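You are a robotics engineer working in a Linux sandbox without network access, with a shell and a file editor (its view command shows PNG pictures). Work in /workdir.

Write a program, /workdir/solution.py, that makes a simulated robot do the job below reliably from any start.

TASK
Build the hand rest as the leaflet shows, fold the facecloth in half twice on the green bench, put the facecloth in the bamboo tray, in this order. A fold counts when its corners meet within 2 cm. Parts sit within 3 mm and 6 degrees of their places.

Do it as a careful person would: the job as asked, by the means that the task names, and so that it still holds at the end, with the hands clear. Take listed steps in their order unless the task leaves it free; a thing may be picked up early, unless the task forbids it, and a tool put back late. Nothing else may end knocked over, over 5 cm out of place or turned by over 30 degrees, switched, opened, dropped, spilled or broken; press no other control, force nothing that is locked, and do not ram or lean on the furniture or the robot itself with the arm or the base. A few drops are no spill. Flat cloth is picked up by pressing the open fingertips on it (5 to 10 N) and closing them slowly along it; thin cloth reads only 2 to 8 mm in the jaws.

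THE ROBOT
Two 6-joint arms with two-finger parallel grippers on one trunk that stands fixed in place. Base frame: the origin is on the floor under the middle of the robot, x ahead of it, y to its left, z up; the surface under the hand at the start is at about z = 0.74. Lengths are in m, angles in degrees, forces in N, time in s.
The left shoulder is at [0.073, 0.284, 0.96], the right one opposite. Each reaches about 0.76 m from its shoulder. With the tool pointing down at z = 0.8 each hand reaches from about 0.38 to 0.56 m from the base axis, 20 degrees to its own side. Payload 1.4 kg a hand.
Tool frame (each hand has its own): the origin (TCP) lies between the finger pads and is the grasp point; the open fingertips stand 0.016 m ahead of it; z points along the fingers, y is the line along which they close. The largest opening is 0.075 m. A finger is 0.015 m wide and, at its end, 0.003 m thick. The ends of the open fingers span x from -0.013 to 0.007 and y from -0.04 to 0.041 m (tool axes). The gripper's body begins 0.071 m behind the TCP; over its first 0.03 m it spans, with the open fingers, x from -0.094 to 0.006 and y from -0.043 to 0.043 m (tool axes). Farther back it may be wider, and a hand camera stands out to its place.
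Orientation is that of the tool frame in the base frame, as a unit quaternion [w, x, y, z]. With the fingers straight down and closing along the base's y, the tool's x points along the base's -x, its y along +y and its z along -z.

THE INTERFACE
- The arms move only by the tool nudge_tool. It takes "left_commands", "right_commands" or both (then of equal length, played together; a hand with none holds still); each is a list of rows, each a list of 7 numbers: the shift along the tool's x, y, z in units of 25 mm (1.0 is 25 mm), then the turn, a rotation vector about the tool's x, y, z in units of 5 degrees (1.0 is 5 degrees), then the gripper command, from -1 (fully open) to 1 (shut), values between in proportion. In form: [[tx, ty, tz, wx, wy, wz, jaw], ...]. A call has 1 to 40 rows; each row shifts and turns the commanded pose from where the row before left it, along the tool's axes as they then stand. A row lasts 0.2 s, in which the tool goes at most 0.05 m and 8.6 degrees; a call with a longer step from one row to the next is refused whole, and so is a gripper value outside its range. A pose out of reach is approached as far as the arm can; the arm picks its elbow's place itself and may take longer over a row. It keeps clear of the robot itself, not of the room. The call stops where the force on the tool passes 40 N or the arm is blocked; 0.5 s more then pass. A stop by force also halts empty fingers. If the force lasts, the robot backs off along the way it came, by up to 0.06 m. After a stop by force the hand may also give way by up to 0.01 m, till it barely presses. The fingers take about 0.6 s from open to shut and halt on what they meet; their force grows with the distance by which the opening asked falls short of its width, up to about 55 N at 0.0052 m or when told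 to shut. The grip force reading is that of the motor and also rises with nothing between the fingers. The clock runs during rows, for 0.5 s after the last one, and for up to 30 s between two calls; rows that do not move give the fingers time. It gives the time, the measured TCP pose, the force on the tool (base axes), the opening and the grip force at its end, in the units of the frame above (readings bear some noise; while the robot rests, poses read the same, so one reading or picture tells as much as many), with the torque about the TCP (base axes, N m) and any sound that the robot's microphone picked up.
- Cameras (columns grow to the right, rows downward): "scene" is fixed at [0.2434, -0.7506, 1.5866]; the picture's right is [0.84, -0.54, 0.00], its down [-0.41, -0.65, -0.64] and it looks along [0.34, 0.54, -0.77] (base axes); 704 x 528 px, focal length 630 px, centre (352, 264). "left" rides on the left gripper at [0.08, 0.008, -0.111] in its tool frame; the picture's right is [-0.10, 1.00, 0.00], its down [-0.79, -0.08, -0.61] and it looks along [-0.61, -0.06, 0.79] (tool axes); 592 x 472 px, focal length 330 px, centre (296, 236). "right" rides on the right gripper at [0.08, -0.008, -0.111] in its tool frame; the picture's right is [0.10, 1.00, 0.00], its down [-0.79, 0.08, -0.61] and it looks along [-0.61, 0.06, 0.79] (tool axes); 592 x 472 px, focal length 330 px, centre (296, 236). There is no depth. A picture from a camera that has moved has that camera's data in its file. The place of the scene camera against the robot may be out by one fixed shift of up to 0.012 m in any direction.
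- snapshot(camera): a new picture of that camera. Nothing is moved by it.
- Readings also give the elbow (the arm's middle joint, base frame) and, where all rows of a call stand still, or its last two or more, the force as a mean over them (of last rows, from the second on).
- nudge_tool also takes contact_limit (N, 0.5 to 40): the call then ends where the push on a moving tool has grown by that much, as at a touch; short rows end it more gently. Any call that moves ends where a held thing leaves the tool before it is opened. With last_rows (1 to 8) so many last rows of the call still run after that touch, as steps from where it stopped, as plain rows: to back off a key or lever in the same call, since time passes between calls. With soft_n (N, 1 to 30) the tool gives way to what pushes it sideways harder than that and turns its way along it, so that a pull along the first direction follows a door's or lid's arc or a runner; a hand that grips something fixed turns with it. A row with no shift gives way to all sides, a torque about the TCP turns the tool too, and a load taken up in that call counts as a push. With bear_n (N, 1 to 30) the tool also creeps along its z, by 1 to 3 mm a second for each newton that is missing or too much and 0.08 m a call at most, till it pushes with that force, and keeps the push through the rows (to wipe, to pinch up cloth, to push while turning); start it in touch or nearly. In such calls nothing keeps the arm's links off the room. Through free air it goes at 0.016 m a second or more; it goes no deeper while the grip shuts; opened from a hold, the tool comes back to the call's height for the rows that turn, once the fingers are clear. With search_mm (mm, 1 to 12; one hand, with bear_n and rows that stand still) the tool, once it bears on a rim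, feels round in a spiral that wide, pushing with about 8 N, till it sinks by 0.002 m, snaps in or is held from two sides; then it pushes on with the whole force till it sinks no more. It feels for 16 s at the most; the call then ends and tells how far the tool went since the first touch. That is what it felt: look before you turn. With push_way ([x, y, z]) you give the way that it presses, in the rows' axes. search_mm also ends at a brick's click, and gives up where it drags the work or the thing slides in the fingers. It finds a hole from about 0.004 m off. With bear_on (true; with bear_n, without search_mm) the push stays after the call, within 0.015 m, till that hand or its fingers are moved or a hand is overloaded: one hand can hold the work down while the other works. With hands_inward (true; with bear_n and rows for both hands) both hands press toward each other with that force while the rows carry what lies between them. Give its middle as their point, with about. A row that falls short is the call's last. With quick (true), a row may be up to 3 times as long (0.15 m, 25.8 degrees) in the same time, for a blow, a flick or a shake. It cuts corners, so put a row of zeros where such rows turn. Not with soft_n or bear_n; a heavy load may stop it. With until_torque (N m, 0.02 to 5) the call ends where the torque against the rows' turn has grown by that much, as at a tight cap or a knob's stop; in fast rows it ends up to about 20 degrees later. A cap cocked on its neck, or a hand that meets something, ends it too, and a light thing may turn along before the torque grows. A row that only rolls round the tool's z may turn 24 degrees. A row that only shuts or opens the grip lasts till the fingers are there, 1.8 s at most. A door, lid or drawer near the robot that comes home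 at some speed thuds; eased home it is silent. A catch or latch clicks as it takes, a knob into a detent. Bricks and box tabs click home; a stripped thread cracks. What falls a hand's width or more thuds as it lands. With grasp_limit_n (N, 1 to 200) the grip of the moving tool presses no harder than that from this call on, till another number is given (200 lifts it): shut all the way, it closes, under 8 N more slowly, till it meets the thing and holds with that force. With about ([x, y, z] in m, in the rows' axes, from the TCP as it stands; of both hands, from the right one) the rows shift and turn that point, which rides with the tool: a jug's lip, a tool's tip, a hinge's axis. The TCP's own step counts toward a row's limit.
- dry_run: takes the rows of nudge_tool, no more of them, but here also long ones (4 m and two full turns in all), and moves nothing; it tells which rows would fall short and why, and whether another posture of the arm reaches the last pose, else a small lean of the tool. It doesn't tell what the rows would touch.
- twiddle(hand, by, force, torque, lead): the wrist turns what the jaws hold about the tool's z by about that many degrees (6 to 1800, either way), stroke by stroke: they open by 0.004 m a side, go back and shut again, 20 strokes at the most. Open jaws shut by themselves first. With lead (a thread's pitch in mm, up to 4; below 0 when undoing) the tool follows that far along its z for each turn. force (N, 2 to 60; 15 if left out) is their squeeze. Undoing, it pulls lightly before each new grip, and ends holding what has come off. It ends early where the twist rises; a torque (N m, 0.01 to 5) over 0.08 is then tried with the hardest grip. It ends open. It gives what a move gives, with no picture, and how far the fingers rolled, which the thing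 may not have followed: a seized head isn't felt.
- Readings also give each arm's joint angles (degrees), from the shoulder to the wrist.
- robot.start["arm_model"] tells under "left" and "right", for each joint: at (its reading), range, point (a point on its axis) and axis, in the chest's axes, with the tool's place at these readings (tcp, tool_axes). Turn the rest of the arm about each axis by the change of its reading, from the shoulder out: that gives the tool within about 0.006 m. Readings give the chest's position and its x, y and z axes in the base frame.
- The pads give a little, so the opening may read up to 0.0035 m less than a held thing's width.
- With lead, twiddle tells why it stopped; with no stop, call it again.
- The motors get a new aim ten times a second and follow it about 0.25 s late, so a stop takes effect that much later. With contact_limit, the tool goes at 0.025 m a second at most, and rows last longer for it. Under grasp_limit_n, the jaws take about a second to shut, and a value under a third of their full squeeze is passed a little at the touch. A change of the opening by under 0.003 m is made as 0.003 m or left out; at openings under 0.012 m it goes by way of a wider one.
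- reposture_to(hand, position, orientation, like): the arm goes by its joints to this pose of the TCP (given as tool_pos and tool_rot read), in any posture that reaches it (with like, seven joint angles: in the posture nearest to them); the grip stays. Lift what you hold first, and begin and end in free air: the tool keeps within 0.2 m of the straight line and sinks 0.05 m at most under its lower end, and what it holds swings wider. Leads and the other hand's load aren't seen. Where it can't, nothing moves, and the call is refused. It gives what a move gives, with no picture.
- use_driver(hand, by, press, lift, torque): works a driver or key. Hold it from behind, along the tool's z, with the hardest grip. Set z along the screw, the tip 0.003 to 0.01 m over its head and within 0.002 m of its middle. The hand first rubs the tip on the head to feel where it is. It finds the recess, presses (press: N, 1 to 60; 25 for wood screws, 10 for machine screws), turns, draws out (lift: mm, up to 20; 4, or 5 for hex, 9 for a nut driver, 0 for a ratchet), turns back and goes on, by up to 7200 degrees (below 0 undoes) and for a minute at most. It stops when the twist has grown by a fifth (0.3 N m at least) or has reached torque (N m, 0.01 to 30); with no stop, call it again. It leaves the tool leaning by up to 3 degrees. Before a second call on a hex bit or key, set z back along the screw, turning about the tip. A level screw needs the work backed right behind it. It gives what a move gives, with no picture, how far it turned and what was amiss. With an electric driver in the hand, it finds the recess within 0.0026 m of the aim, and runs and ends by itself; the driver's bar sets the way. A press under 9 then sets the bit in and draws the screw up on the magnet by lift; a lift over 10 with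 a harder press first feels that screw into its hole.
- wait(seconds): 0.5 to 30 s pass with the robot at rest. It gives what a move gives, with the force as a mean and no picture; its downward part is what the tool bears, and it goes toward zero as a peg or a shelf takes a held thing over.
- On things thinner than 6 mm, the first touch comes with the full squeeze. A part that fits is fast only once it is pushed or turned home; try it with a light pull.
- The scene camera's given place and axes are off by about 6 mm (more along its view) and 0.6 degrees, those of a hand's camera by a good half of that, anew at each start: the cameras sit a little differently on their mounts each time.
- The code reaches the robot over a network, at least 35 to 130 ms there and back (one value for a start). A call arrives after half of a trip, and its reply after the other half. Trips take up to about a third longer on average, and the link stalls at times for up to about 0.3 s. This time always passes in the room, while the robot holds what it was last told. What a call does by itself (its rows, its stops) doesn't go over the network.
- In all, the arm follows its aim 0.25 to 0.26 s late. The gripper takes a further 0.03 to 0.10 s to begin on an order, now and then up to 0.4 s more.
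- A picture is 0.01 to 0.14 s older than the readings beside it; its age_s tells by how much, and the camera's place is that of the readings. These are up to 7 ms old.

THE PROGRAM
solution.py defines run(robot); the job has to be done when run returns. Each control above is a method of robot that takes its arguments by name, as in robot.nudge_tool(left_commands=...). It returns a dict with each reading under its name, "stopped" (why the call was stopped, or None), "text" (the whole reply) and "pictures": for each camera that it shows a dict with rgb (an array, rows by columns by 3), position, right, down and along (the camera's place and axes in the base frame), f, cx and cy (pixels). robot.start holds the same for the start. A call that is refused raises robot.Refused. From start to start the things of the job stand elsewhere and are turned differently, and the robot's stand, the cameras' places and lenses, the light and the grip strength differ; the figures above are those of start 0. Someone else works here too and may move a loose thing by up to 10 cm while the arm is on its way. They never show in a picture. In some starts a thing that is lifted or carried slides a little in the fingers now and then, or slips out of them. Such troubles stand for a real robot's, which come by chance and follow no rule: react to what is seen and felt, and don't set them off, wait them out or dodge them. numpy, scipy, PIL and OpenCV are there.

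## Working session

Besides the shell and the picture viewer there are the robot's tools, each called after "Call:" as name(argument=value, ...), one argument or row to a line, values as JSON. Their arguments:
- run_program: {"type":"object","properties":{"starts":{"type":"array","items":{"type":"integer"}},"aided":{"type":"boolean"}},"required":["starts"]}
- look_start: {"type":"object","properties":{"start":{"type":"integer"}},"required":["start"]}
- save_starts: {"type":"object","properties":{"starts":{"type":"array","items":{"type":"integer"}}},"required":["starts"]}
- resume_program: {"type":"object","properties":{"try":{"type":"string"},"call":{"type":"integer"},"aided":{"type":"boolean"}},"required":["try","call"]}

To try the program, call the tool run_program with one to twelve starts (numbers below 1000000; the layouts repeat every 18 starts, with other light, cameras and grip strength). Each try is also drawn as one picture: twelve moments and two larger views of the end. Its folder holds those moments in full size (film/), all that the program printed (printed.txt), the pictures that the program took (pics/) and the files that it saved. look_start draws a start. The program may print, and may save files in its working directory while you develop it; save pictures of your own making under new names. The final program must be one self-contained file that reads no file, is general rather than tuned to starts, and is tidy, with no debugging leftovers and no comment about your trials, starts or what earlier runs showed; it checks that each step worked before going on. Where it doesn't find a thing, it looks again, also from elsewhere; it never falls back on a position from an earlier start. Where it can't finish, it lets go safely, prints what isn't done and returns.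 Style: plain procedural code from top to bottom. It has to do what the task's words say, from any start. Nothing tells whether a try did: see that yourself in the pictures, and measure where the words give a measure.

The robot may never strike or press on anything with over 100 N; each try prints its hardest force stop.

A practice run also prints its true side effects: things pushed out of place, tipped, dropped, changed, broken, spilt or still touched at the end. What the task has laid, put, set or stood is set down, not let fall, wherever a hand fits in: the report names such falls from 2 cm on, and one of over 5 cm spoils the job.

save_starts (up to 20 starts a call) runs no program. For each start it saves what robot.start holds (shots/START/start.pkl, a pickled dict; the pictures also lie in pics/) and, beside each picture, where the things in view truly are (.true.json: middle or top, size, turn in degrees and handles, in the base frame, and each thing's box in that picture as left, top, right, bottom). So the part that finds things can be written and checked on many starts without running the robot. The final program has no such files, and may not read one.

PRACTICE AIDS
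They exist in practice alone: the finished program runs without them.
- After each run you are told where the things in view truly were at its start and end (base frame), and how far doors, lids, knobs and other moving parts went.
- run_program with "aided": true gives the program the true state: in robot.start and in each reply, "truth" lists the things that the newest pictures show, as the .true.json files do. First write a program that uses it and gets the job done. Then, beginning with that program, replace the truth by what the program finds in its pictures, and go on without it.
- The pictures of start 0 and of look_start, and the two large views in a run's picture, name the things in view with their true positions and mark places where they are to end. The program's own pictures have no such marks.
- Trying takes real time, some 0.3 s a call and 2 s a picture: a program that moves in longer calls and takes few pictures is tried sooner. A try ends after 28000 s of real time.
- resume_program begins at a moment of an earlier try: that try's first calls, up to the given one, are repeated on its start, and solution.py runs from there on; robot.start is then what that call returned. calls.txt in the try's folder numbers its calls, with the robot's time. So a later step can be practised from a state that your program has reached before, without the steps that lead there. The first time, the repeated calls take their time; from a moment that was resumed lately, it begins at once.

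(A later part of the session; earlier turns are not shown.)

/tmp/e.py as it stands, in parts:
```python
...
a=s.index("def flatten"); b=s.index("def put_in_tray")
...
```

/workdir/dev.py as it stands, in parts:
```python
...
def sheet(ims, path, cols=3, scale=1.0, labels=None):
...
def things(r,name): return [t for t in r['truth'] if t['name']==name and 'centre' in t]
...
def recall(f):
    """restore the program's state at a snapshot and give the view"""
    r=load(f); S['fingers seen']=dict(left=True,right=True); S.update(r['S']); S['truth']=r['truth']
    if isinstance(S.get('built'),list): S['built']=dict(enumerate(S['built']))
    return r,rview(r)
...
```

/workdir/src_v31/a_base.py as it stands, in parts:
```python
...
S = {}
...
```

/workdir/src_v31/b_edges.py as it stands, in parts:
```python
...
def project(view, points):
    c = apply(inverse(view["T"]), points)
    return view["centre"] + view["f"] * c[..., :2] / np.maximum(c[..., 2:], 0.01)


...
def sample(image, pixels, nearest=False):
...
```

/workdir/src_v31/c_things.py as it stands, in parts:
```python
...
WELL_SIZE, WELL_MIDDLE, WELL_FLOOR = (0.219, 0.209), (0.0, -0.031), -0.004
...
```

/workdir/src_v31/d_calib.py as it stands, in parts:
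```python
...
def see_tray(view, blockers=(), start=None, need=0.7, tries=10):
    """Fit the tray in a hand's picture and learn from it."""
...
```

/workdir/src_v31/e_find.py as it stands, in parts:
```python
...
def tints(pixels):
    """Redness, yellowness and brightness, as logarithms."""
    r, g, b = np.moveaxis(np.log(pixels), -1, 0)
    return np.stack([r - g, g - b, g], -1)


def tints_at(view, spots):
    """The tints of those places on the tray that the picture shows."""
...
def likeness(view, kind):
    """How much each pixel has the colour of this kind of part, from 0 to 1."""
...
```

```bash
cd /workdir; head -c 4500 runs/070_start227/log.txt; echo ......; grep -n -c "cut short" runs/070_start217/log.txt; tail -n 40 runs/070_start217/log.txt | cut -c1-200
```

```text
[  10.2] locate right 0.9159648418426514 381 [ 0.331  -0.2432  0.7564]
[  10.2]   loose [('l', [39.9, -116.2, 30.6], 1.0), ('b', [-0.1, 24.7, 6.6], 1.0), ('c', [57.2, -52.0, 7.9], 1.0), ('c', [-56.6, -52.3, 8.0], 1.0)]
[  15.4]   tray 0.92 348
[  15.4]   loose [('l', [39.7, -116.7, 31.0], 1.0), ('l', [-49.7, -115.9, 30.6], 1.0), ('b', [0.4, 24.6, 6.5], 1.0), ('c', [56.7, -51.8, 8.0], 1.0), ('c', [-55.9, -52.2, 7.5], 1.0)]
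[  15.4] ===== 0 leg right 82 [ -49.7 -115.9   30.6] lean 25.0
[  21.6]   tray 0.93 140
[  21.6]   part 0.87 103 0.98 [ 0.   0.6  0.2 -0.   0.1 -0.2] err [-0.4  1.1 -0.3]
[  24.9]   tray 0.92 99
[  24.9]   part 0.75 103 0.97 [-0.3  0.3  0.4  0.   0.4 -0.2] err [-0.2  1.5  0.1]
[  26.8] closed     r p=[ 0.4054 -0.3481  0.7981] err=[-0.1 -0.7  1.9] rot=[0.2 0.  0.2] F=[1.4, -0.8, 1.4] open=0.0227 ff=58.9 stop=None
[  32.1]   tray 0.86 203
[  32.1]   hand [(0.51, 46, 1.39, [0.5, 0.4, -0.5]), (0.88, 50, 1.8, [0.6, -2.3, -4.2])] SLID err [-8.7 12.5 17.6]
[  33.6]   tray 0.87 175
[  33.6]   hand [(0.84, 50, 1.75, [-0.2, -0.2, 0.6]), (0.87, 42, 1.77, [2.7, -4.2, 3.0])]  err [-9.1 14.4 16.7]
[  35.0]   tray 0.86 158
[  35.0]   hand [(0.85, 50, 1.7, [-0.6, -0.2, -0.2]), (0.89, 49, 1.76, [2.6, -6.2, 0.4])]  err [-11.2  15.4  14.1]
[  41.3]   over [-3.   5.2 20.9  1.3  0.8  0.2]
[  41.3]   tray 0.88 150
[  41.3]   hand [(0.85, 51, 1.71, [-0.8, -0.6, -0.1]), (0.85, 50, 1.71, [-0.3, -1.6, -0.1])]  err [-12.7  16.6  11.5]
[  42.7]   tray 0.87 171
[  42.7]   hand [(0.85, 50, 1.72, [-1.0, -0.3, -0.6]), (0.86, 50, 1.72, [-1.9, 1.3, -0.8])]  err [-12.9  17.6  10.7]
[  44.1]   tray 0.86 186
[  44.1]   hand [(0.86, 50, 1.72, [-1.0, -0.4, -0.3]), (0.87, 49, 1.75, [0.9, -4.0, 0.0])]  err [-13.   17.4   9.9]
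[  50.5]   over [ 1.3 -2.4 15.6 -0.8 -0.3 -0.1]
[  55.4]   cut short: stopped in row 5 (right hand): it sank and bears again, or is held from two sides; the com
[  55.4] pressed    r p=[ 0.1765 -0.2831  0.7876] err=[0. 0. 0.] rot=[0. 0. 0.] F=[-1.0, -0.3, 0.3] open=0.0227 ff=60.2 stop=stopped in row 5 (right hand): it sank and bears again, or is held from two sides; the commanded pose is now the measured one
[  55.4]   high -8.3 [-7.1 11.2 -8.3 -1.2 -0.  -0. ]
[  56.6] eased      r p=[ 0.1805 -0.2827  0.7843] err=[0. 0. 0.] rot=[0. 0. 0.] F=[-0.3, -0.6, 0.2] open=0.0227 ff=59.7 stop=stopped in row 3 (right hand): the force on the tool changed by as much as was asked; the commanded pose now lies on the row's line, as far along as the tool got
[  62.2]   tray 0.83 333
[  62.2]   sits 0 0.43 75 0.21 [ 3.1 -3.7  0.5 -0.1 -0.8  0. ] off 6.0 [([-60.3, 93.2, 23.0], 39, 90), ([41.4, -115.9, 31.0], 0, 0)]
[  65.5]   tray 0.94 325
[  65.5]   sits 0 0.85 80 0.49 [-0.4  2.3  1.4  1.4 -0.3  0.1] off 2.3 [([-60.3, 93.2, 23.0], 39, 90), ([41.4, -115.9, 31.0], 0, 0)]
[  65.5] ===== 1 leg right 13 [  39.7 -116.7   31. ] lean 0.0
[  69.2]   tray 0.94 147
[  69.2]   part 0.92 103 0.93 [-1.2  0.8 -0.1 -0.  -0.  -0.1] err [-1.4  0.6 -0.1]
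[  72.4]   tray 0.95 106
[  72.4]   part 0.94 103 0.91 [ 0.1  0.1 -0.2 -0.1 -0.  -0.3] err [-1.3  0.5 -0.3]
[  74.2] closed     r p=[ 0.4366 -0.2602  0.7972] err=[ 2.1 -0.4  3.3] rot=[ 0.2 -0.7 -0.2] F=[-1.2, -1.0, 0.5] open=0.0227 ff=59.5 stop=None
[  78.6]   tray 0.89 202
[  78.6]   hand [(0.96, 50, 1.95, [-0.5, -0.8, 0.5]), (0.96, 48, 1.95, [-1.1, -0.0, 1.3])]  err [ 0.2 -1.6 -0.8]
[  80.0]   tray 0.88 189
[  80.0]   hand [(0.92, 50, 1.92, [-0.4, -0.8, 0.5]), (0.93, 48, 1.93, [-1.2, 0.2, 1.5])]  err [-0.1 -1.4 -0.8]
[  81.4]   tray 0.89 180
[  81.4]   hand [(0.85, 51, 1.84, [-0.4, -0.5, 0.2]), (0.92, 48, 1.92, [-1.3, -1.0, 2.5])]  err [ 0.3 -1.7 -1. ]
[  82.8]   over [ 0.3 -0.  19.4 -0.2  0.   0.1]
[  85.4] pressed    r p=[ 0.2378 -0.1485  0.7957] err=[ 1.6 -1.1 14.9] rot=[ 0.2 -0.2 -0.4] F=[-0.2, -1.4, 19.7] open=0.0227 ff=59.0 stop=None
[  85.4]   high -2.4 [ 0.6 -0.5 -2.4  0.2  0.3 -0. ]
[  86.3] eased      r p=[ 0.2371 -0.1488  0.7974] err=[0. 0. 0.] rot=[0. 0. 0.] F=[1.1, 0.2, -0.3] open=0.0227 ff=59.5 stop=stopped in row 1 (right hand): the force on the tool changed by as much as was asked; the commanded pose now lies on the row's line, as far along as the tool got
[  91.9]   tray 0.85 322
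[  91.9]   sits 0 0.47 77 0.23 [-5.7 -0.8  2.7  2.   1.2  0. ] off 6.4 [([-60.3, 93.2, 23.0], 39, 90), ([70.4, 111.5, 31.0], 0, 0)]
[  91.9]   sits 1 0.94 73 0.99 [ 1.  -1.  -0.6 -0.2 -0.5 -0.1] off 0.7 [([-60.3, 93.2, 23.0], 39, 90), ([70.4, 111.5, 31.0], 0, 0)]
[  95.2]   tray 0.94 304
[  95.2]   sits 0 0.82......
76
[1037.0]   survey left (0.043, 342, array([0.4712, 0.3195]))
[1040.4]   cut short: stopped in row 1 (right hand): the arm was blocked (forearm on something outside); the com
[1043.2]   survey left (0.0433, 337, array([0.4712, 0.3192]))
[1048.0]   cut short: stopped in row 1 (right hand): the arm was blocked (forearm on something outside); the com
[1049.4]   survey left (0.0439, 330, array([0.4714, 0.3186]))
[1056.2]   survey left (0.0439, 330, array([0.4714, 0.3186]))
[1056.2] TRUTH state open 0.94 top 0.765 [[317, 394, 743], [613, 414, 747], [639, 173, 765], [361, 102, 742]] sides [297, 243, 288, 295] 
[1056.2] shape [205.5 243.3 196.1] [157.  164.4] area 209
[1056.2] pair 9 36 yaw 10
[1056.2] pair 2 5 yaw -10
[1056.2] target [0.43 0.23] cost 43 of 43
[1056.2] pair 18 20 yaw -19
[1056.2] pair 2 11 yaw -4
[1056.2] pair 26 15 yaw -12
[1056.2] pair 7 16 yaw -5
[1056.2] shove -98 -> -146 -138 left [0.42 0.21] [0.35 0.17]
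[1064.5]   cut short: ['joint 3 at its end (1 is at the shoulder']
[1066.7]   cut short: stopped in row 1 (right hand): the arm was blocked (forearm on something outside); the com
[1071.6]   cut short: ['joint 3 at its end (1 is at the shoulder']
[1072.3]   cut short: ['joint 3 at its end (1 is at the shoulder']
[1074.3]   cut short: stopped in row 1 (right hand): the arm was blocked (forearm on something outside); the com
[1078.5]   survey left (0.0409, 386, array([0.4672, 0.3174]))
[1080.5]   cut short: stopped in row 1 (right hand): the arm was blocked (forearm on something outside); the com
[1084.7]   survey left (0.0413, 382, array([0.4674, 0.317 ]))
[1088.1]   cut short: stopped in row 1 (right hand): the arm was blocked (forearm on something outside); the com
[1090.8]   survey left (0.0414, 383, array([0.4674, 0.3169]))
[1096.4]   cut short: stopped in row 1 (right hand): the arm was blocked (forearm on something outside); the com
[1097.0]   survey left (0.0419, 377, array([0.4674, 0.3164]))
[1103.2]   survey left (0.0419, 377, array([0.4674, 0.3164]))
[1105.1]   cut short: stopped in row 1 (right hand): the arm was blocked (forearm on something outside); the com
[1109.3]   survey left (0.0422, 374, array([0.4675, 0.316 ]))
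[1112.0]   cut short: stopped in row 1 (right hand): the arm was blocked (forearm on something outside); the com
[1115.5]   survey left (0.0424, 370, array([0.4675, 0.3158]))
[1115.5] TRUTH state open 0.94 top 0.765 [[317, 394, 743], [613, 415, 747], [639, 172, 765], [361, 102, 742]] sides [297, 245, 288, 295] 
[1115.5] shape [212.2 264.2 252.2] [158.2 166.2] area 206
[1115.5] pair 7 31 yaw 6
[1115.5] FAILED the facecloth would not lie flat
[1120.3]   cut short: stopped in row 1 (right hand): the arm was blocked (forearm on something outside); the com
[1121.8]   cut short: ['joint 3 at its end (1 is at the shoulder']
[1123.2] TRUTH end open 0.94 top 0.765 [[317, 394, 743], [613, 415, 747], [639, 172, 765], [361, 102, 742]] sides [297, 245, 288, 295] 
```

```bash
cd /workdir; cat > /tmp/t220.py <<'E'
exec(open('/workdir/dev.py').read())
ims=[]
for k in (1,2,3):
    f=glob.glob(f'runs/070_start220/snap_{k:03d}_*')[0]
    r,v=recall(f)
    print('bamboo',S['bamboo'])
    ims+= [v['rgb'], (likeness(v,'leg')*255).astype(np.uint8)]
    for t in things(r,'brass leg'):
        px=project(v,np.array([t['centre']]))
        print(k,px.round(),tints(sample(v['smooth'],px)), sample(v['rgb'].astype(np.float32),px))
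sheet(ims,'pics/a.png',cols=2,scale=0.8)
E
rm -f pics/a.png; python3 /tmp/t220.py; grep -n -B12 -m2 "forearm on something" runs/070_start217/log.txt | cut -c1-220
```

```text
bamboo {}
286-[ 728.4]   STEERED right [21. 12.] [0.4 0.9 0. ]
287-[ 734.3]   cut short: stopped in row 8 (right hand): the arm was blocked; the commanded pose is now the measured
288-[ 735.5]   cut short: stopped in row 4 (right hand): the arm was blocked; the commanded pose is now the measured
289-[ 735.5] TRUTH opened open 0.94 top 0.762 [[322, 411, 743], [617, 389, 747], [599, 155, 762], [313, 116, 743]] sides [296, 235, 289, 295] 
290-[ 736.8]   cut short: stopped in row 2 (right hand): the arm was blocked; the commanded pose is now the measured
291-[ 737.8]   cut short: stopped in row 1 (right hand): the arm was blocked; the commanded pose is now the measured
292-[ 743.8]   cut short: ['joint 3 at its end (1 is at the shoulder']
293-[ 744.8]   cut short: stopped in row 1 (right hand): the arm was blocked (hand on something outside); the comman
294-[ 749.4]   survey left (0.0504, 274, array([0.5017, 0.2997]))
295-[ 752.0]   cut short: stopped in row 1 (right hand): the arm was blocked (hand on something outside); the comman
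296-[ 753.4]   survey left (0.0505, 273, array([0.5017, 0.2998]))
297-[ 757.4]   survey left (0.0516, 270, array([0.5005, 0.2998]))
298:[ 760.1]   cut short: stopped in row 1 (right hand): the arm was blocked (forearm on something outside); the com
299-[ 761.5]   survey left (0.0516, 270, array([0.5005, 0.2998]))
300-[ 765.5]   survey left (0.0516, 270, array([0.5005, 0.2998]))
301:[ 768.1]   cut short: stopped in row 1 (right hand): the arm was blocked (forearm on something outside); the comTraceback (most recent call last):
  File "/tmp/t220.py", line 7, in <module>
    ims+= [v['rgb'], (likeness(v,'leg')*255).astype(np.uint8)]
                      ~~~~~~~~^^^^^^^^^
  File "lib", line 718, in likeness
KeyError: 'right'
```

View /workdir/pics/a.png

```text
The path /workdir/pics/a.png does not exist. Please provide a valid path.
```

```bash
cd /workdir; sed -i 's/for k in (1,2,3)/for k in (2,3,5)/' /tmp/t220.py; rm -f pics/a.png; python3 /tmp/t220.py; sed -n 262,288p runs/070_start217/log.txt | cut -c1-200
```

```text
bamboo {'right': array([0.0448, 0.1283, 5.5842], dtype=float32)}
2 [[223.  13.]] [[0.2657 0.7843 5.3044]] [[251.6719 189.9688  79.4609]]
2 [[161. 102.]] [[0.4301 0.9746 4.8423]] [[182.5195 113.5312  35.209 ]]
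bamboo {'right': array([0.0448, 0.1283, 5.5842], dtype=float32)}
3 [[164. 149.]] [[0.3865 1.1409 5.1977]] [[254.2148 168.125   45.1719]]
3 [[205. 222.]] [[-0.0007  0.0681  4.7893]] [[107.1387 107.6328  99.7695]]
bamboo {'right': array([0.0448, 0.1283, 5.5842], dtype=float32)}
5 [[169.  78.]] [[0.2445 0.8192 5.2353]] [[227.2422 175.0039  69.375 ]]
5 [[168. 172.]] [[0.4369 1.0633 4.7653]] [[170.6719 106.0625  29.3906]]
[ 665.4] TRUTH peeled open 0.28 top 0.774 [[373, 93, 743], [376, 91, 766], [390, 89, 753], [385, 93, 748]] sides [23, 19, 8, 13] 
[ 666.7]   seize left 2 [ 3.1 35.5]
[ 673.8]   touched left [ 0.3  1.1 -8.1] 2.3
[ 677.6]   shut left [ -2.2   8.7 -11.2] [0.5, -1.3, 6.2] 0.0053
[ 680.4] TRUTH opened open 0.28 top 0.775 [[374, 91, 743], [377, 97, 775], [387, 83, 747], [386, 93, 744]] sides [33, 33, 10, 12] 
[ 682.4] PEEL left 4 1 False 0.0403
[ 682.4] TRUTH peeled open 0.29 top 0.774 [[373, 90, 743], [373, 85, 771], [388, 81, 749], [387, 92, 746]] sides [28, 27, 11, 14] 
[ 683.7]   seize left 2 [ 0.6 28. ]
[ 691.8]   touched left [ -0.8   0.7 -10.5] 4.9
[ 694.5]   shut left [ -2.2   5.5 -11.8] [-0.3, -0.7, 5.4] 0.0024
[ 695.9] PEEL left 4 2 True 0.0024
[ 695.9] TRUTH peeled open 0.29 top 0.776 [[375, 84, 742], [369, 102, 776], [390, 73, 750], [389, 85, 744]] sides [39, 44, 13, 14] 
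[ 704.5]   seize right 11 [10.6 25.5]
[ 711.8]   touched right [-0.3 -0.2 -3.1] 4.1
[ 716.4]   shut right [-3.2 10.4 -4.4] [-0.4, -0.9, 4.9] 0.0024
[ 718.0] PEEL right 3 0 True 0.0024
[ 718.0] TRUTH peeled open 0.27 top 0.853 [[380, 80, 743], [321, 274, 853], [391, 99, 756], [394, 86, 744]] sides [231, 212, 18, 15] 
[ 718.0]   turn left 22 -125
[ 718.0]   turn right 22 45
[ 723.3] TRUTH hung open 0.16 top 1.063 [[205, 422, 776], [245, 398, 1063], [215, 145, 1050], [173, 135, 772]] sides [291, 255, 281, 289] 
[ 723.3]   MOVED right [21.] [0. 0. 1.]
[ 723.3]   MOVED right [57.] [0.5 0.9 0. ]
[ 723.3]   STEERED right [36. 12.] [0.4 0.9 0. ]
[ 728.4]   cut short: ["the arm can't take that pose from this posture; short by 0.022 m and 3.0 degrees"]
[ 728.4]   STEERED right [21. 12.] [0.4 0.9 0. ]
[ 734.3]   cut short: stopped in row 8 (right hand): the arm was blocked; the commanded pose is now the measured
[ 735.5]   cut short: stopped in row 4 (right hand): the arm was blocked; the commanded pose is now the measured
```

View /workdir/pics/a.png

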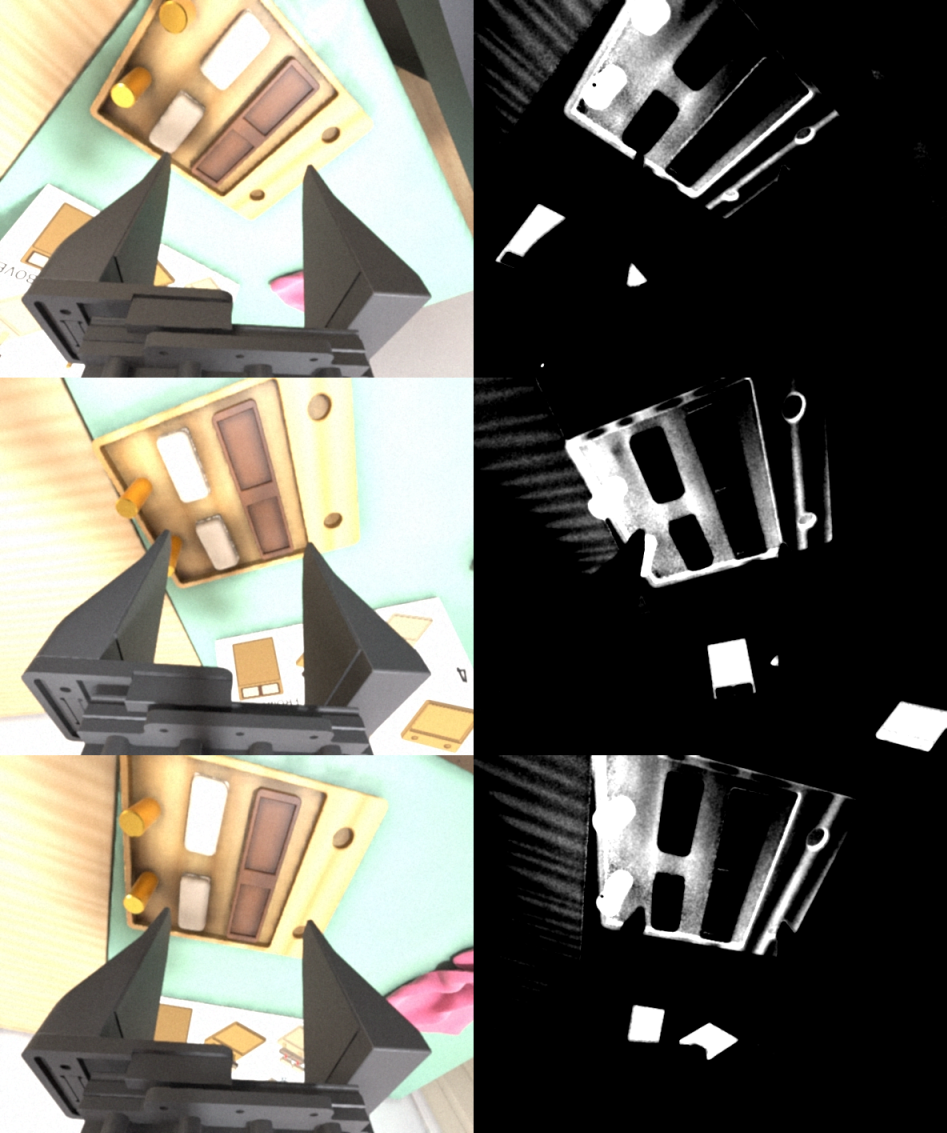

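```bash
cd /workdir; cat > /tmp/t221.py <<'E'
exec(open('/workdir/dev.py').read())
import re
rows=[]
for d in sorted(glob.glob('runs/0[4-7]*_start*')):
    fs=sorted(glob.glob(d+'/snap_002_*tray_view*'))
    if not fs: continue
    try:
        r,v=recall(fs[0])
    except Exception as e: continue
    if v['hand'] not in S['bamboo'] or S['built']: continue
    see_tray(v,[])
    S['loose']=[]
    fl = tints_at(v, [[*np.add(WELL_MIDDLE, (x, y)), WELL_FLOOR] for x in np.linspace(-0.09, 0.09, 15) for y in np.linspace(-0.09, 0.09, 15)])
    if len(fl)<20: continue
    legs=[]
    for t in things(r,'brass leg'):
        P=np.array(t['centre'])+np.array([[0,0,z] for z in np.linspace(-0.012,0.02,9)])
        px=project(v,P)
        ok=sample(v['free'],px,nearest=True)>0
        if ok.all(): legs+=list(tints(sample(v['smooth'],px))[:,1])
    if not legs: continue
    b=S['bamboo'][v['hand']]
    rows.append((d[5:],b[1],b[2],*np.percentile(fl[:,1],[50,75,90]),*np.percentile(legs,[10,50])))
rows.sort(key=lambda r:r[4]-r[1])
print(len(rows))
for r in rows[:6]+rows[len(rows)//2-2:len(rows)//2+2]+rows[-16:]: print(r[0],np.round(r[1:],2))
A=np.array([r[1:] for r in rows]); print('leg10-deck',np.percentile(A[:,5]-A[:,0],[0,5,50]),'leg10-floor75',np.percentile(A[:,5]-A[:,3],[0,5,50]),'leg50-floor75',np.percentile(A[:,6]-A[:,3],[0,5,50]))
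E
python3 /tmp/t221.py; cat src/i_then_fold.py
```

```text
55
041_start144 [0.49 5.22 0.34 0.4  0.45 1.07 1.07]
069_start198 [0.36 5.19 0.22 0.3  0.35 0.58 0.62]
041_start158 [0.45 4.93 0.36 0.43 0.51 0.8  0.9 ]
070_start216 [0.34 4.84 0.27 0.32 0.41 0.69 0.76]
040_start126 [0.36 4.84 0.29 0.35 0.57 0.76 0.81]
066_start183 [0.32 4.74 0.23 0.31 0.35 0.71 0.75]
041_start159 [0.37 4.83 0.31 0.37 0.73 0.79 0.81]
066_start181 [0.3  5.14 0.24 0.31 0.37 0.76 0.78]
040_start136 [0.33 5.15 0.25 0.33 0.44 0.79 0.86]
066_start185 [0.35 5.23 0.26 0.36 0.43 1.11 1.13]
066_start189 [0.31 4.6  0.25 0.33 0.7  0.64 0.74]
040_start130 [0.26 5.48 0.2  0.28 0.31 0.6  0.66]
070_start221 [0.35 5.27 0.29 0.37 0.43 1.11 1.12]
066_start192 [0.32 5.25 0.28 0.34 0.74 0.26 0.36]
041_start151 [0.36 4.8  0.29 0.39 0.46 0.31 0.53]
041_start145 [0.31 5.18 0.26 0.34 0.39 0.81 0.86]
041_start148 [0.29 5.22 0.24 0.32 0.76 0.69 0.72]
069_start199 [0.33 5.27 0.27 0.36 0.6  0.51 0.82]
070_start227 [0.26 5.26 0.23 0.31 0.34 0.77 0.92]
041_start155 [0.32 5.23 0.3  0.37 0.41 0.85 0.93]
066_start191 [0.26 5.25 0.23 0.31 0.34 0.75 0.81]
066_start184 [0.28 5.24 0.23 0.34 0.53 0.73 0.81]
040_start128 [0.3  5.32 0.35 0.38 0.42 1.   1.17]
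069_start200 [0.28 5.37 0.33 0.36 0.38 1.03 1.12]
066_start182 [0.33 5.29 0.39 0.43 0.46 1.04 1.17]
070_start220 [0.13 5.58 0.21 0.32 0.36 0.58 0.79]
leg10-deck [-0.0622 -0.0404  0.4205] leg10-floor75 [-0.0858 -0.0493  0.4007] leg50-floor75 [0.0128 0.1049 0.467 ]


# ---------------------------------------------------------------- folding

# The first fold has its frame (x ahead, y left) at the near right corner of the strip that it makes. Its path: how far to the left
# and how high the held edge goes. ENDS: where the fingertips end, from the corners that they meet. The upper layer is laid
# a centimetre ahead of the lower one, which the longer way round the second crease then uses up.
LAY = ((0.005, 0.28), (0.055, 0.255), (0.098, 0.225), (0.155, 0.165), (0.2, 0.105), (0.16, 0.09))
ROLLS = dict(left=-20, right=30)
ENDS = dict(left=np.array([0.006, 0.012, 0.015]), right=np.array([0.0265, 0.008, 0.015]))
# The second fold: the hands' height while they roll the crease on, the crease's radius, and how far from the far edge it is to stop.
# HIDDEN: how far to the right the strip's edge lies where the hand's camera loses it.
ROLLING, CREASE, HALF, HIDDEN = 0.066, 0.014, 0.157, 0.05


def box_of(cloth, ahead=5):
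    """The corners of the least rectangle round the cloth, in order."""
    box = cv2.boxPoints(cv2.minAreaRect(cloth["outline"][:, :2].astype(np.float32))).astype(float)
    box = np.column_stack([box, np.full(4, CLOTH_Z)])
    return in_order(box if np.cross(box[1] - box[0], box[2] - box[1])[2] > 0 else box[::-1], ahead)


def stops_of(F, out, z, width=SIDE - 2 * INSET):
    """Each hand's place and attitude in the first fold, with the held edge this far to the left and this high."""
    return {hand: (apply(F, [(SIDE + side * width) / 2, out, z]), heading_of(F[:3, 0]), 0, ROLLS[hand]) for hand, (side, _) in SIDES.items()}


def plan_drag(F):
    """Cost and length of the best pull toward the robot for a strip that lies at F, so that its far end is within easy reach."""
    yaw, best = heading_of(F[:3, 0]), (np.inf, 0.0)
    for drag in np.arange(0, 0.151, 0.015):
        far = F @ frame(np.eye(3), [SIDE - drag, 0, 0])
        cost = 3200 * drag ** 2 + bother("right", apply(far, [-0.015, INSET, 0.02]), yaw + 90, 30)
        if cost < best[0]:
            cost += bother("right", apply(far, [0.02, INSET, 0.04]), yaw + 90, 30) + bother("right", far[:3, 3], yaw + 45, 0, 17)
            best = min(best, (cost + bother("left", apply(far, [-0.015, SIDE / 2 - INSET, 0.02]), yaw - 90, 35), drag))
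    return best


def strip_cost(F):
    """How awkward it is to make the first fold at F, and then the second."""
    yaw = heading_of(F[:3, 0])
    cost = crowding(apply(F, [(a, b, 0) for a in np.linspace(0, SIDE, 5) for b in (0, 0.2)])) + 0.05 * (yaw - 5) ** 2
    for out, z in ((-0.015, 0.305), (0.195, 0.105), (0.0, 0.01)):
        stops = stops_of(F, out, z)
        cost += sum(bother(hand, *stop) for hand, stop in stops.items())
        cost += 4000 * max(0, 0.015 - apart({hand: leaning(hand, *stop) for hand, stop in stops.items()}))
    cost += 2 * bother("left", apply(F, [-0.005, 0.13, -0.005]), yaw - 90, 35, 12) + 2 * bother("right", apply(F, [0, 0.01, -0.005]), yaw + 90, 30, -12)
    return cost + plan_drag(F)[0]


def strip_place():
    """The best frame for the first fold, found in steps of a centimetre and five degrees."""
    known = {}

    def place(x, y, yaw):
        return frame(turn(UP, 5 * yaw), [0.01 * x, 0.01 * y, CLOTH_Z])

    def cost(step):
        if step not in known:
            known[step] = strip_cost(place(*step)) + 25 * max(0, 30 - step[0])
        return known[step]
    best = min([(x, y, 1) for x in (30, 33) for y in (-2, 4, 10, 16)], key=cost)
    for _ in range(20):
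        best = min([best] + [tuple(best + sign * np.array(d)) for sign in (1, -1) for d in ((1, 0, 0), (0, 1, 0), (0, 0, 1), (1, 1, 0), (0, 1, -1))], key=cost)
    log('strip', np.array(best), round(cost(best)), np.round(plan_drag(place(*best)), 3))  #dev
    return place(*best)


def hang(F, offs):
    """Lift the held edge till the cloth hangs free and swing it to where the first fold begins; gives the hands' distance, or None."""
    starts = {hand: tips(here(hand)) - offs[hand] for hand in HANDS}
    line, width = heading_of(starts["left"] - starts["right"]), np.linalg.norm((starts["left"] - starts["right"])[:2])
    ends, paths = stops_of(F, -0.018, 0.305, width), {hand: [] for hand in HANDS}
    for s, t in ((0.02, 0), (0.1, 0), (0.25, 0), (0.6, 0), (0.9, 0), (1, 0.2), (1, 0.4), (1, 0.6), (1, 0.8), (1, 1)):
        p = starts["right"] + (ends["right"][0] - starts["right"]) * [t, t, s]
        across = way(line + t * wrap(heading_of(F[:3, 0]) - line))
        for hand, (_, heading, pitch, roll) in ends.items():
            paths[hand].append((p + offs[hand] + width * across * (hand == "left"), facing(hand) + t * wrap(heading - facing(hand)), pitch, t * roll))
    return width if carry(paths, 0.12) else None


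def come_down(ends):
    """Bring the fingertips of both hands to these places, as nearly as the cloth between them allows."""
    line = unit(ends["left"] - ends["right"])
    for _ in range(2):
        lacks = {hand: end - tips(here(hand)) for hand, end in ends.items()}
        pull = max((lacks["left"] - lacks["right"]) @ line / 2, 0) * line
        glide({hand: [shifted(S["aim"][hand], lack - SIDES[hand][0] * pull)] for hand, lack in lacks.items()}, 0.04)
    log('  miss', [(mm(ends[hand] - tips(here(hand))).tolist(), opening(hand)) for hand in ends])  #dev
    cshow('over'); snap('right', 'landing')  #dev


def land_first(F, offs):
    """Bring the held corners down on the lower ones, which each hand looks at while it can see its own; False if the near one is not seen.
    A corner that is not seen is taken to lie as far ahead of its usual place as the other."""
    ahead, left, stops = F[:3, 0], F[:3, 1], stops_of(F, 0, 0)
    usual = {hand: apply(F, [(SIDE - 0.008) * (hand == "left"), 0.01, 0]) + offs[hand] for hand in HANDS}
    marks, sighted, inward = dict(usual), {}, dict(left=unit(2.2 * left - ahead), right=unit(left + ahead))
    for hands, reach, back, z in ((["left"], 0.1, 0.083, 0.06), (HANDS, 0.075, 0.03, 0.04), (["right"], 0.05, 0.009, 0.016), (["right"], 0.025, 0, 0)):
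        seen = {hand: outermost(look(hand), marks[hand], inward[hand], reach, 0.004) for hand in hands}
        log('  marks', {hand[0]: (None if p is None else mm(F[:3, :3].T @ (p - usual[hand]))[:2].round().tolist(), opening(hand)) for hand, p in seen.items()})  #dev
        sighted.update({hand: p for hand, p in seen.items() if p is not None})
        moved = next(((p - usual[hand]) @ ahead for hand, p in sighted.items()), 0)
        marks = {hand: sighted.get(hand, usual[hand] + moved * ahead) for hand in HANDS}
        ends = {hand: mark + F[:3, :3] @ ENDS[hand] for hand, mark in marks.items()}
        ends["right"] += 0.5 * np.clip((marks["right"] - usual["right"]) @ left, 0, 0.04) * left
        if back and not carry({hand: [(end + back * left + z * UP, *stops[hand][1:])] for hand, end in ends.items()}, 0.07):
            return False
    if "right" in sighted:
        come_down(ends)
    return "right" in sighted


def first_fold(cloth):
    """Hang the spread cloth by its near corners, swing it a quarter round, lay half of it out to the left and bring the rest back
    over it, so that a strip lies lengthwise ahead; gives where it then lies."""
    corners, F = in_order(four_corners(cloth)), strip_place()
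    options = dict(toward=axes_of(corners)[1])
    offs = seize_pair(corners, (45, 45, 35), plan_pair(corners)[1], left=options, right=options)
    if not offs:
        return cloth["middle"]
    cshow('pinched')  #dev
    F = shifted(F, offs["right"] * [-1, 0, 0])
    for _ in range(3):
        width = hang(F, offs)
        cshow('hang')  #dev
        rows = [stops_of(F, out, z, width or 0) for out, z in LAY]
        if not (width and carry({hand: [(stops[hand][0] + offs[hand], *stops[hand][1:]) for stops in rows] for hand in HANDS}, 0.09)):
            break
        cshow('laid')  #dev
        if land_first(F, offs):
            let_go(HANDS, -F[:3, 1])
            return apply(F, [SIDE / 2, SIDE / 4, 0])
        if not all(map(holds_cloth, HANDS)):
            break
    set_down(HANDS)
    return apply(F, [SIDE / 2, SIDE / 4, 0])


def under(hand, heading):
    """A frame on the cloth beneath a hand's fingertips."""
    return frame(turn(UP, heading), tips(here(hand)) * [1, 1, 0] + CLOTH_Z * UP)


def see_crease(F):
    """How far the strip's far edge lies ahead of F (None if it is not seen) and of the crease behind it, and its right edge, if seen."""
    view = look("right")
    cloth, eye = cloth_in(chart(view)), apply(inverse(F), view["T"][:3, 3])
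    near_side = cloth and border(cloth, F, -90, -0.04, 0.03)
    first = max(-0.01, 0.008 - near_side[0]) if near_side else -0.01
    far, rear = (cloth and border(cloth, F, *side) for side in ((0, first, first + 0.07), (180, -0.08, -first)))
    side = cloth and border(cloth, F, -90, 0.03 - rear[0] if rear else -0.06, far[0] - 0.015 if far else 0.015)
    if not (far and rear):
        log('  nocrease', far and round(1000 * far[0]), rear, side and 'side %d/%d' % (1000 * side[0], side[1]))  #dev
        return far and far[0], np.inf, side
    slant = np.arctan2(eye[0] + rear[0], eye[2])
    length = far[0] + rear[0] - CREASE * (np.tan(slant) + 1 / np.cos(slant) - np.pi / 2)
    log('  crease z %d far %d/%d rear %d/%d D %d' % (1000 * (tips(here('right'))[2] - CLOTH_Z), 1000 * far[0], far[1], 1000 * rear[0], rear[1], 1000 * length), side and 'side %d/%d' % (1000 * side[0], side[1]), opening('left'), opening('right'))  #dev
    return far[0], length, side


def land_second(heading, across, inset, attitudes):
    """Roll the crease on till it halves the strip, then lay the held end on the far one; False if that is not seen or the hold is lost.
    across: the way from the right hand to the left one; inset: how far from the right edge the right hand holds."""
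    def step(F, ahead, left, z):
        ends = dict(right=apply(F, [ahead, left, z]), left=apply(F, across + [ahead, left, z]))
        lags = {hand: tips(S["aim"][hand]) - tips(pose(hand)) for hand in HANDS}
        return carry({hand: [(end + lags[hand], *attitudes[hand])] for hand, end in ends.items()}, 0.06) and ends

    def aside(side, at):
        return inset + 0.001 - (side[0] - at * np.tan(np.radians(side[1])) if side else HIDDEN)
    for gain in (1.5, 2, 2, 2, 2):
        F = under("right", heading)
        far, length, side = see_crease(F)
        if far is None:
            if not step(F, 0.01, 0, ROLLING - 0.01):
                return False
            continue
        lacking = max(min(length - HALF, (far - 0.064) / gain), 0)
        if lacking < 0.003:
            break
        if not step(F, gain * lacking, aside(side, gain * lacking), ROLLING):
            return False
    if far is None:
        return False
    left = aside(side, far)
    if not step(F, 2 * lacking + 0.018, left, 0.036):
        return False
    cshow('low')  #dev
    end, F = apply(F, [far, left, 0]), under("right", heading)
    side, end = see_crease(F)[2], apply(inverse(F), end)
    ends = step(F, end[0] - 0.036, np.clip(aside(side, end[0]), end[1] - 0.008, end[1] + 0.008) if side else end[1], 0.02)
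    if ends:
        come_down(ends)
    return bool(ends)


def second_fold(cloth):
    """Pinch both layers at the strip's two near corners, draw it nearer and take them over onto the far ones; gives where it then lies."""
    corners = box_of(cloth)
    ahead, left = axes_of(corners)
    drag = plan_drag(frame(turn(UP, heading_of(ahead)), corners[0]))[1]
    beside = leaning("left", corners[3] + 0.01 * ahead - 0.03 * left, heading_of(-left), 35)
    offs = seize_pair(corners, (45, 45, 45), beside, right=dict(toward=left, leeway=0, grip=BOTH_LAYERS),
                      left=dict(toward=-left, leeway=0, grip=dict(BOTH_LAYERS, least=0.001)))
    if not offs:
        return cloth["middle"]
    cshow('pinched')  #dev
    starts = {hand: under(hand, 0)[:3, 3] for hand in HANDS}
    held = cloth_in(chart(look("right")))
    edge = held and border(held, under("right", heading_of(ahead)), -90, 0.035, 0.12)
    inset = np.clip(edge[0] - 0.05 * np.tan(np.radians(edge[1])), 0.005, 0.04) if edge else INSET
    attitudes = {hand: (heading_of(-side * left), np.degrees(np.arcsin(-side * here(hand)[:3, 2] @ left))) for hand, (side, _) in SIDES.items()}
    far = corners[1] + offs["right"] * [1, 1, 0] - max(drag - 0.03, 0) * ahead
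    length = (far - starts["right"]) @ ahead
    lift = [(0, 0.04 + 0.3 * drag), (0, 0.055 + drag)] if drag else [(0.01, 0.025), (0.05, 0.06)]
    arc = lift + [(max(length - 0.19, 0), 0.075 + 0.35 * drag), (length - 0.15, 0.1), (length - 0.125, 0.095), (length - 0.105, ROLLING + 0.004)]
    across = np.array([(offs["left"] - offs["right"]) @ ahead, (starts["left"] - starts["right"]) @ left + 0.005, 0])
    log('  drag', drag, round(length, 3), mm(across), [round(a[1]) for a in attitudes.values()], 'inset', mm([inset]), edge)  #dev
    laid = carry({hand: [(starts[hand] + s * ahead + z * UP, *attitudes[hand]) for s, z in arc] for hand in HANDS}, 0.08)
    cshow('laid')  #dev
    if laid and land_second(heading_of(ahead), across, inset, attitudes):
        let_go(HANDS, ahead)
    else:
        set_down(HANDS)
    return far - SIDE / 4 * (ahead - left)
```

```bash
cd /workdir; cat > /tmp/t227.py <<'E'
exec(open('/workdir/dev.py').read())
ims=[]
fs=sorted(glob.glob('runs/070_start227/snap_0*'))
for f in fs[3:6]+fs[9:12]:
    r,v=recall(f); print(f, [(np.round(t['centre'],3),t.get('tilt')) for t in things(r,'brass leg')])
    ims+= [v['rgb']]
sheet(ims,'pics/a.png',cols=3,scale=0.7)
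E
rm -f pics/a.png; python3 /tmp/t227.py; grep -h "  high" runs/06[69]_*/log.txt runs/070_*/log.txt | awk '{for(i=1;i<=NF;i++) if($i=="high") print int($(i+1)+100)-100}' | sort -n | uniq -c | tr '\n' ' '; echo; grep -h "sits [01]" runs/06[69]_*/log.txt runs/070_*/log.txt | sed 's/.*sits//' | awk '{printf "%.1f\n",$4}' | sort -n | uniq -c | tr '\n' ' '
```

```text
runs/070_start227/snap_004_right_tray_view.pkl [(array([ 0.417, -0.342,  0.782]), 0), (array([ 0.45 , -0.258,  0.782]), 0)]
runs/070_start227/snap_005_right_tray_view.pkl [(array([ 0.22 , -0.27 ,  0.797]), 36), (array([ 0.45 , -0.258,  0.782]), 0)]
runs/070_start227/snap_006_right_tray_view.pkl [(array([ 0.216, -0.272,  0.795]), 40), (array([ 0.45 , -0.258,  0.782]), 0)]
runs/070_start227/snap_010_right_tray_view.pkl [(array([ 0.227, -0.268,  0.792]), 55), (array([ 0.45 , -0.258,  0.782]), 0)]
runs/070_start227/snap_011_right_tray_view.pkl [(array([ 0.218, -0.274,  0.774]), 90), (array([ 0.45 , -0.258,  0.782]), 0)]
runs/070_start227/snap_012_right_tray_view.pkl [(array([ 0.218, -0.274,  0.774]), 90), (array([ 0.45 , -0.258,  0.782]), 0)]
      1 -9       1 -7       3 -5       3 -4      47 -3      64 -2      41 -1      10 0       3 1       2 2       1 4       1 7       1 8       2 9       5 10       3 11       2 12 
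      3 0.2       5 0.5       3 0.8       4 0.9      95 1.0 
```

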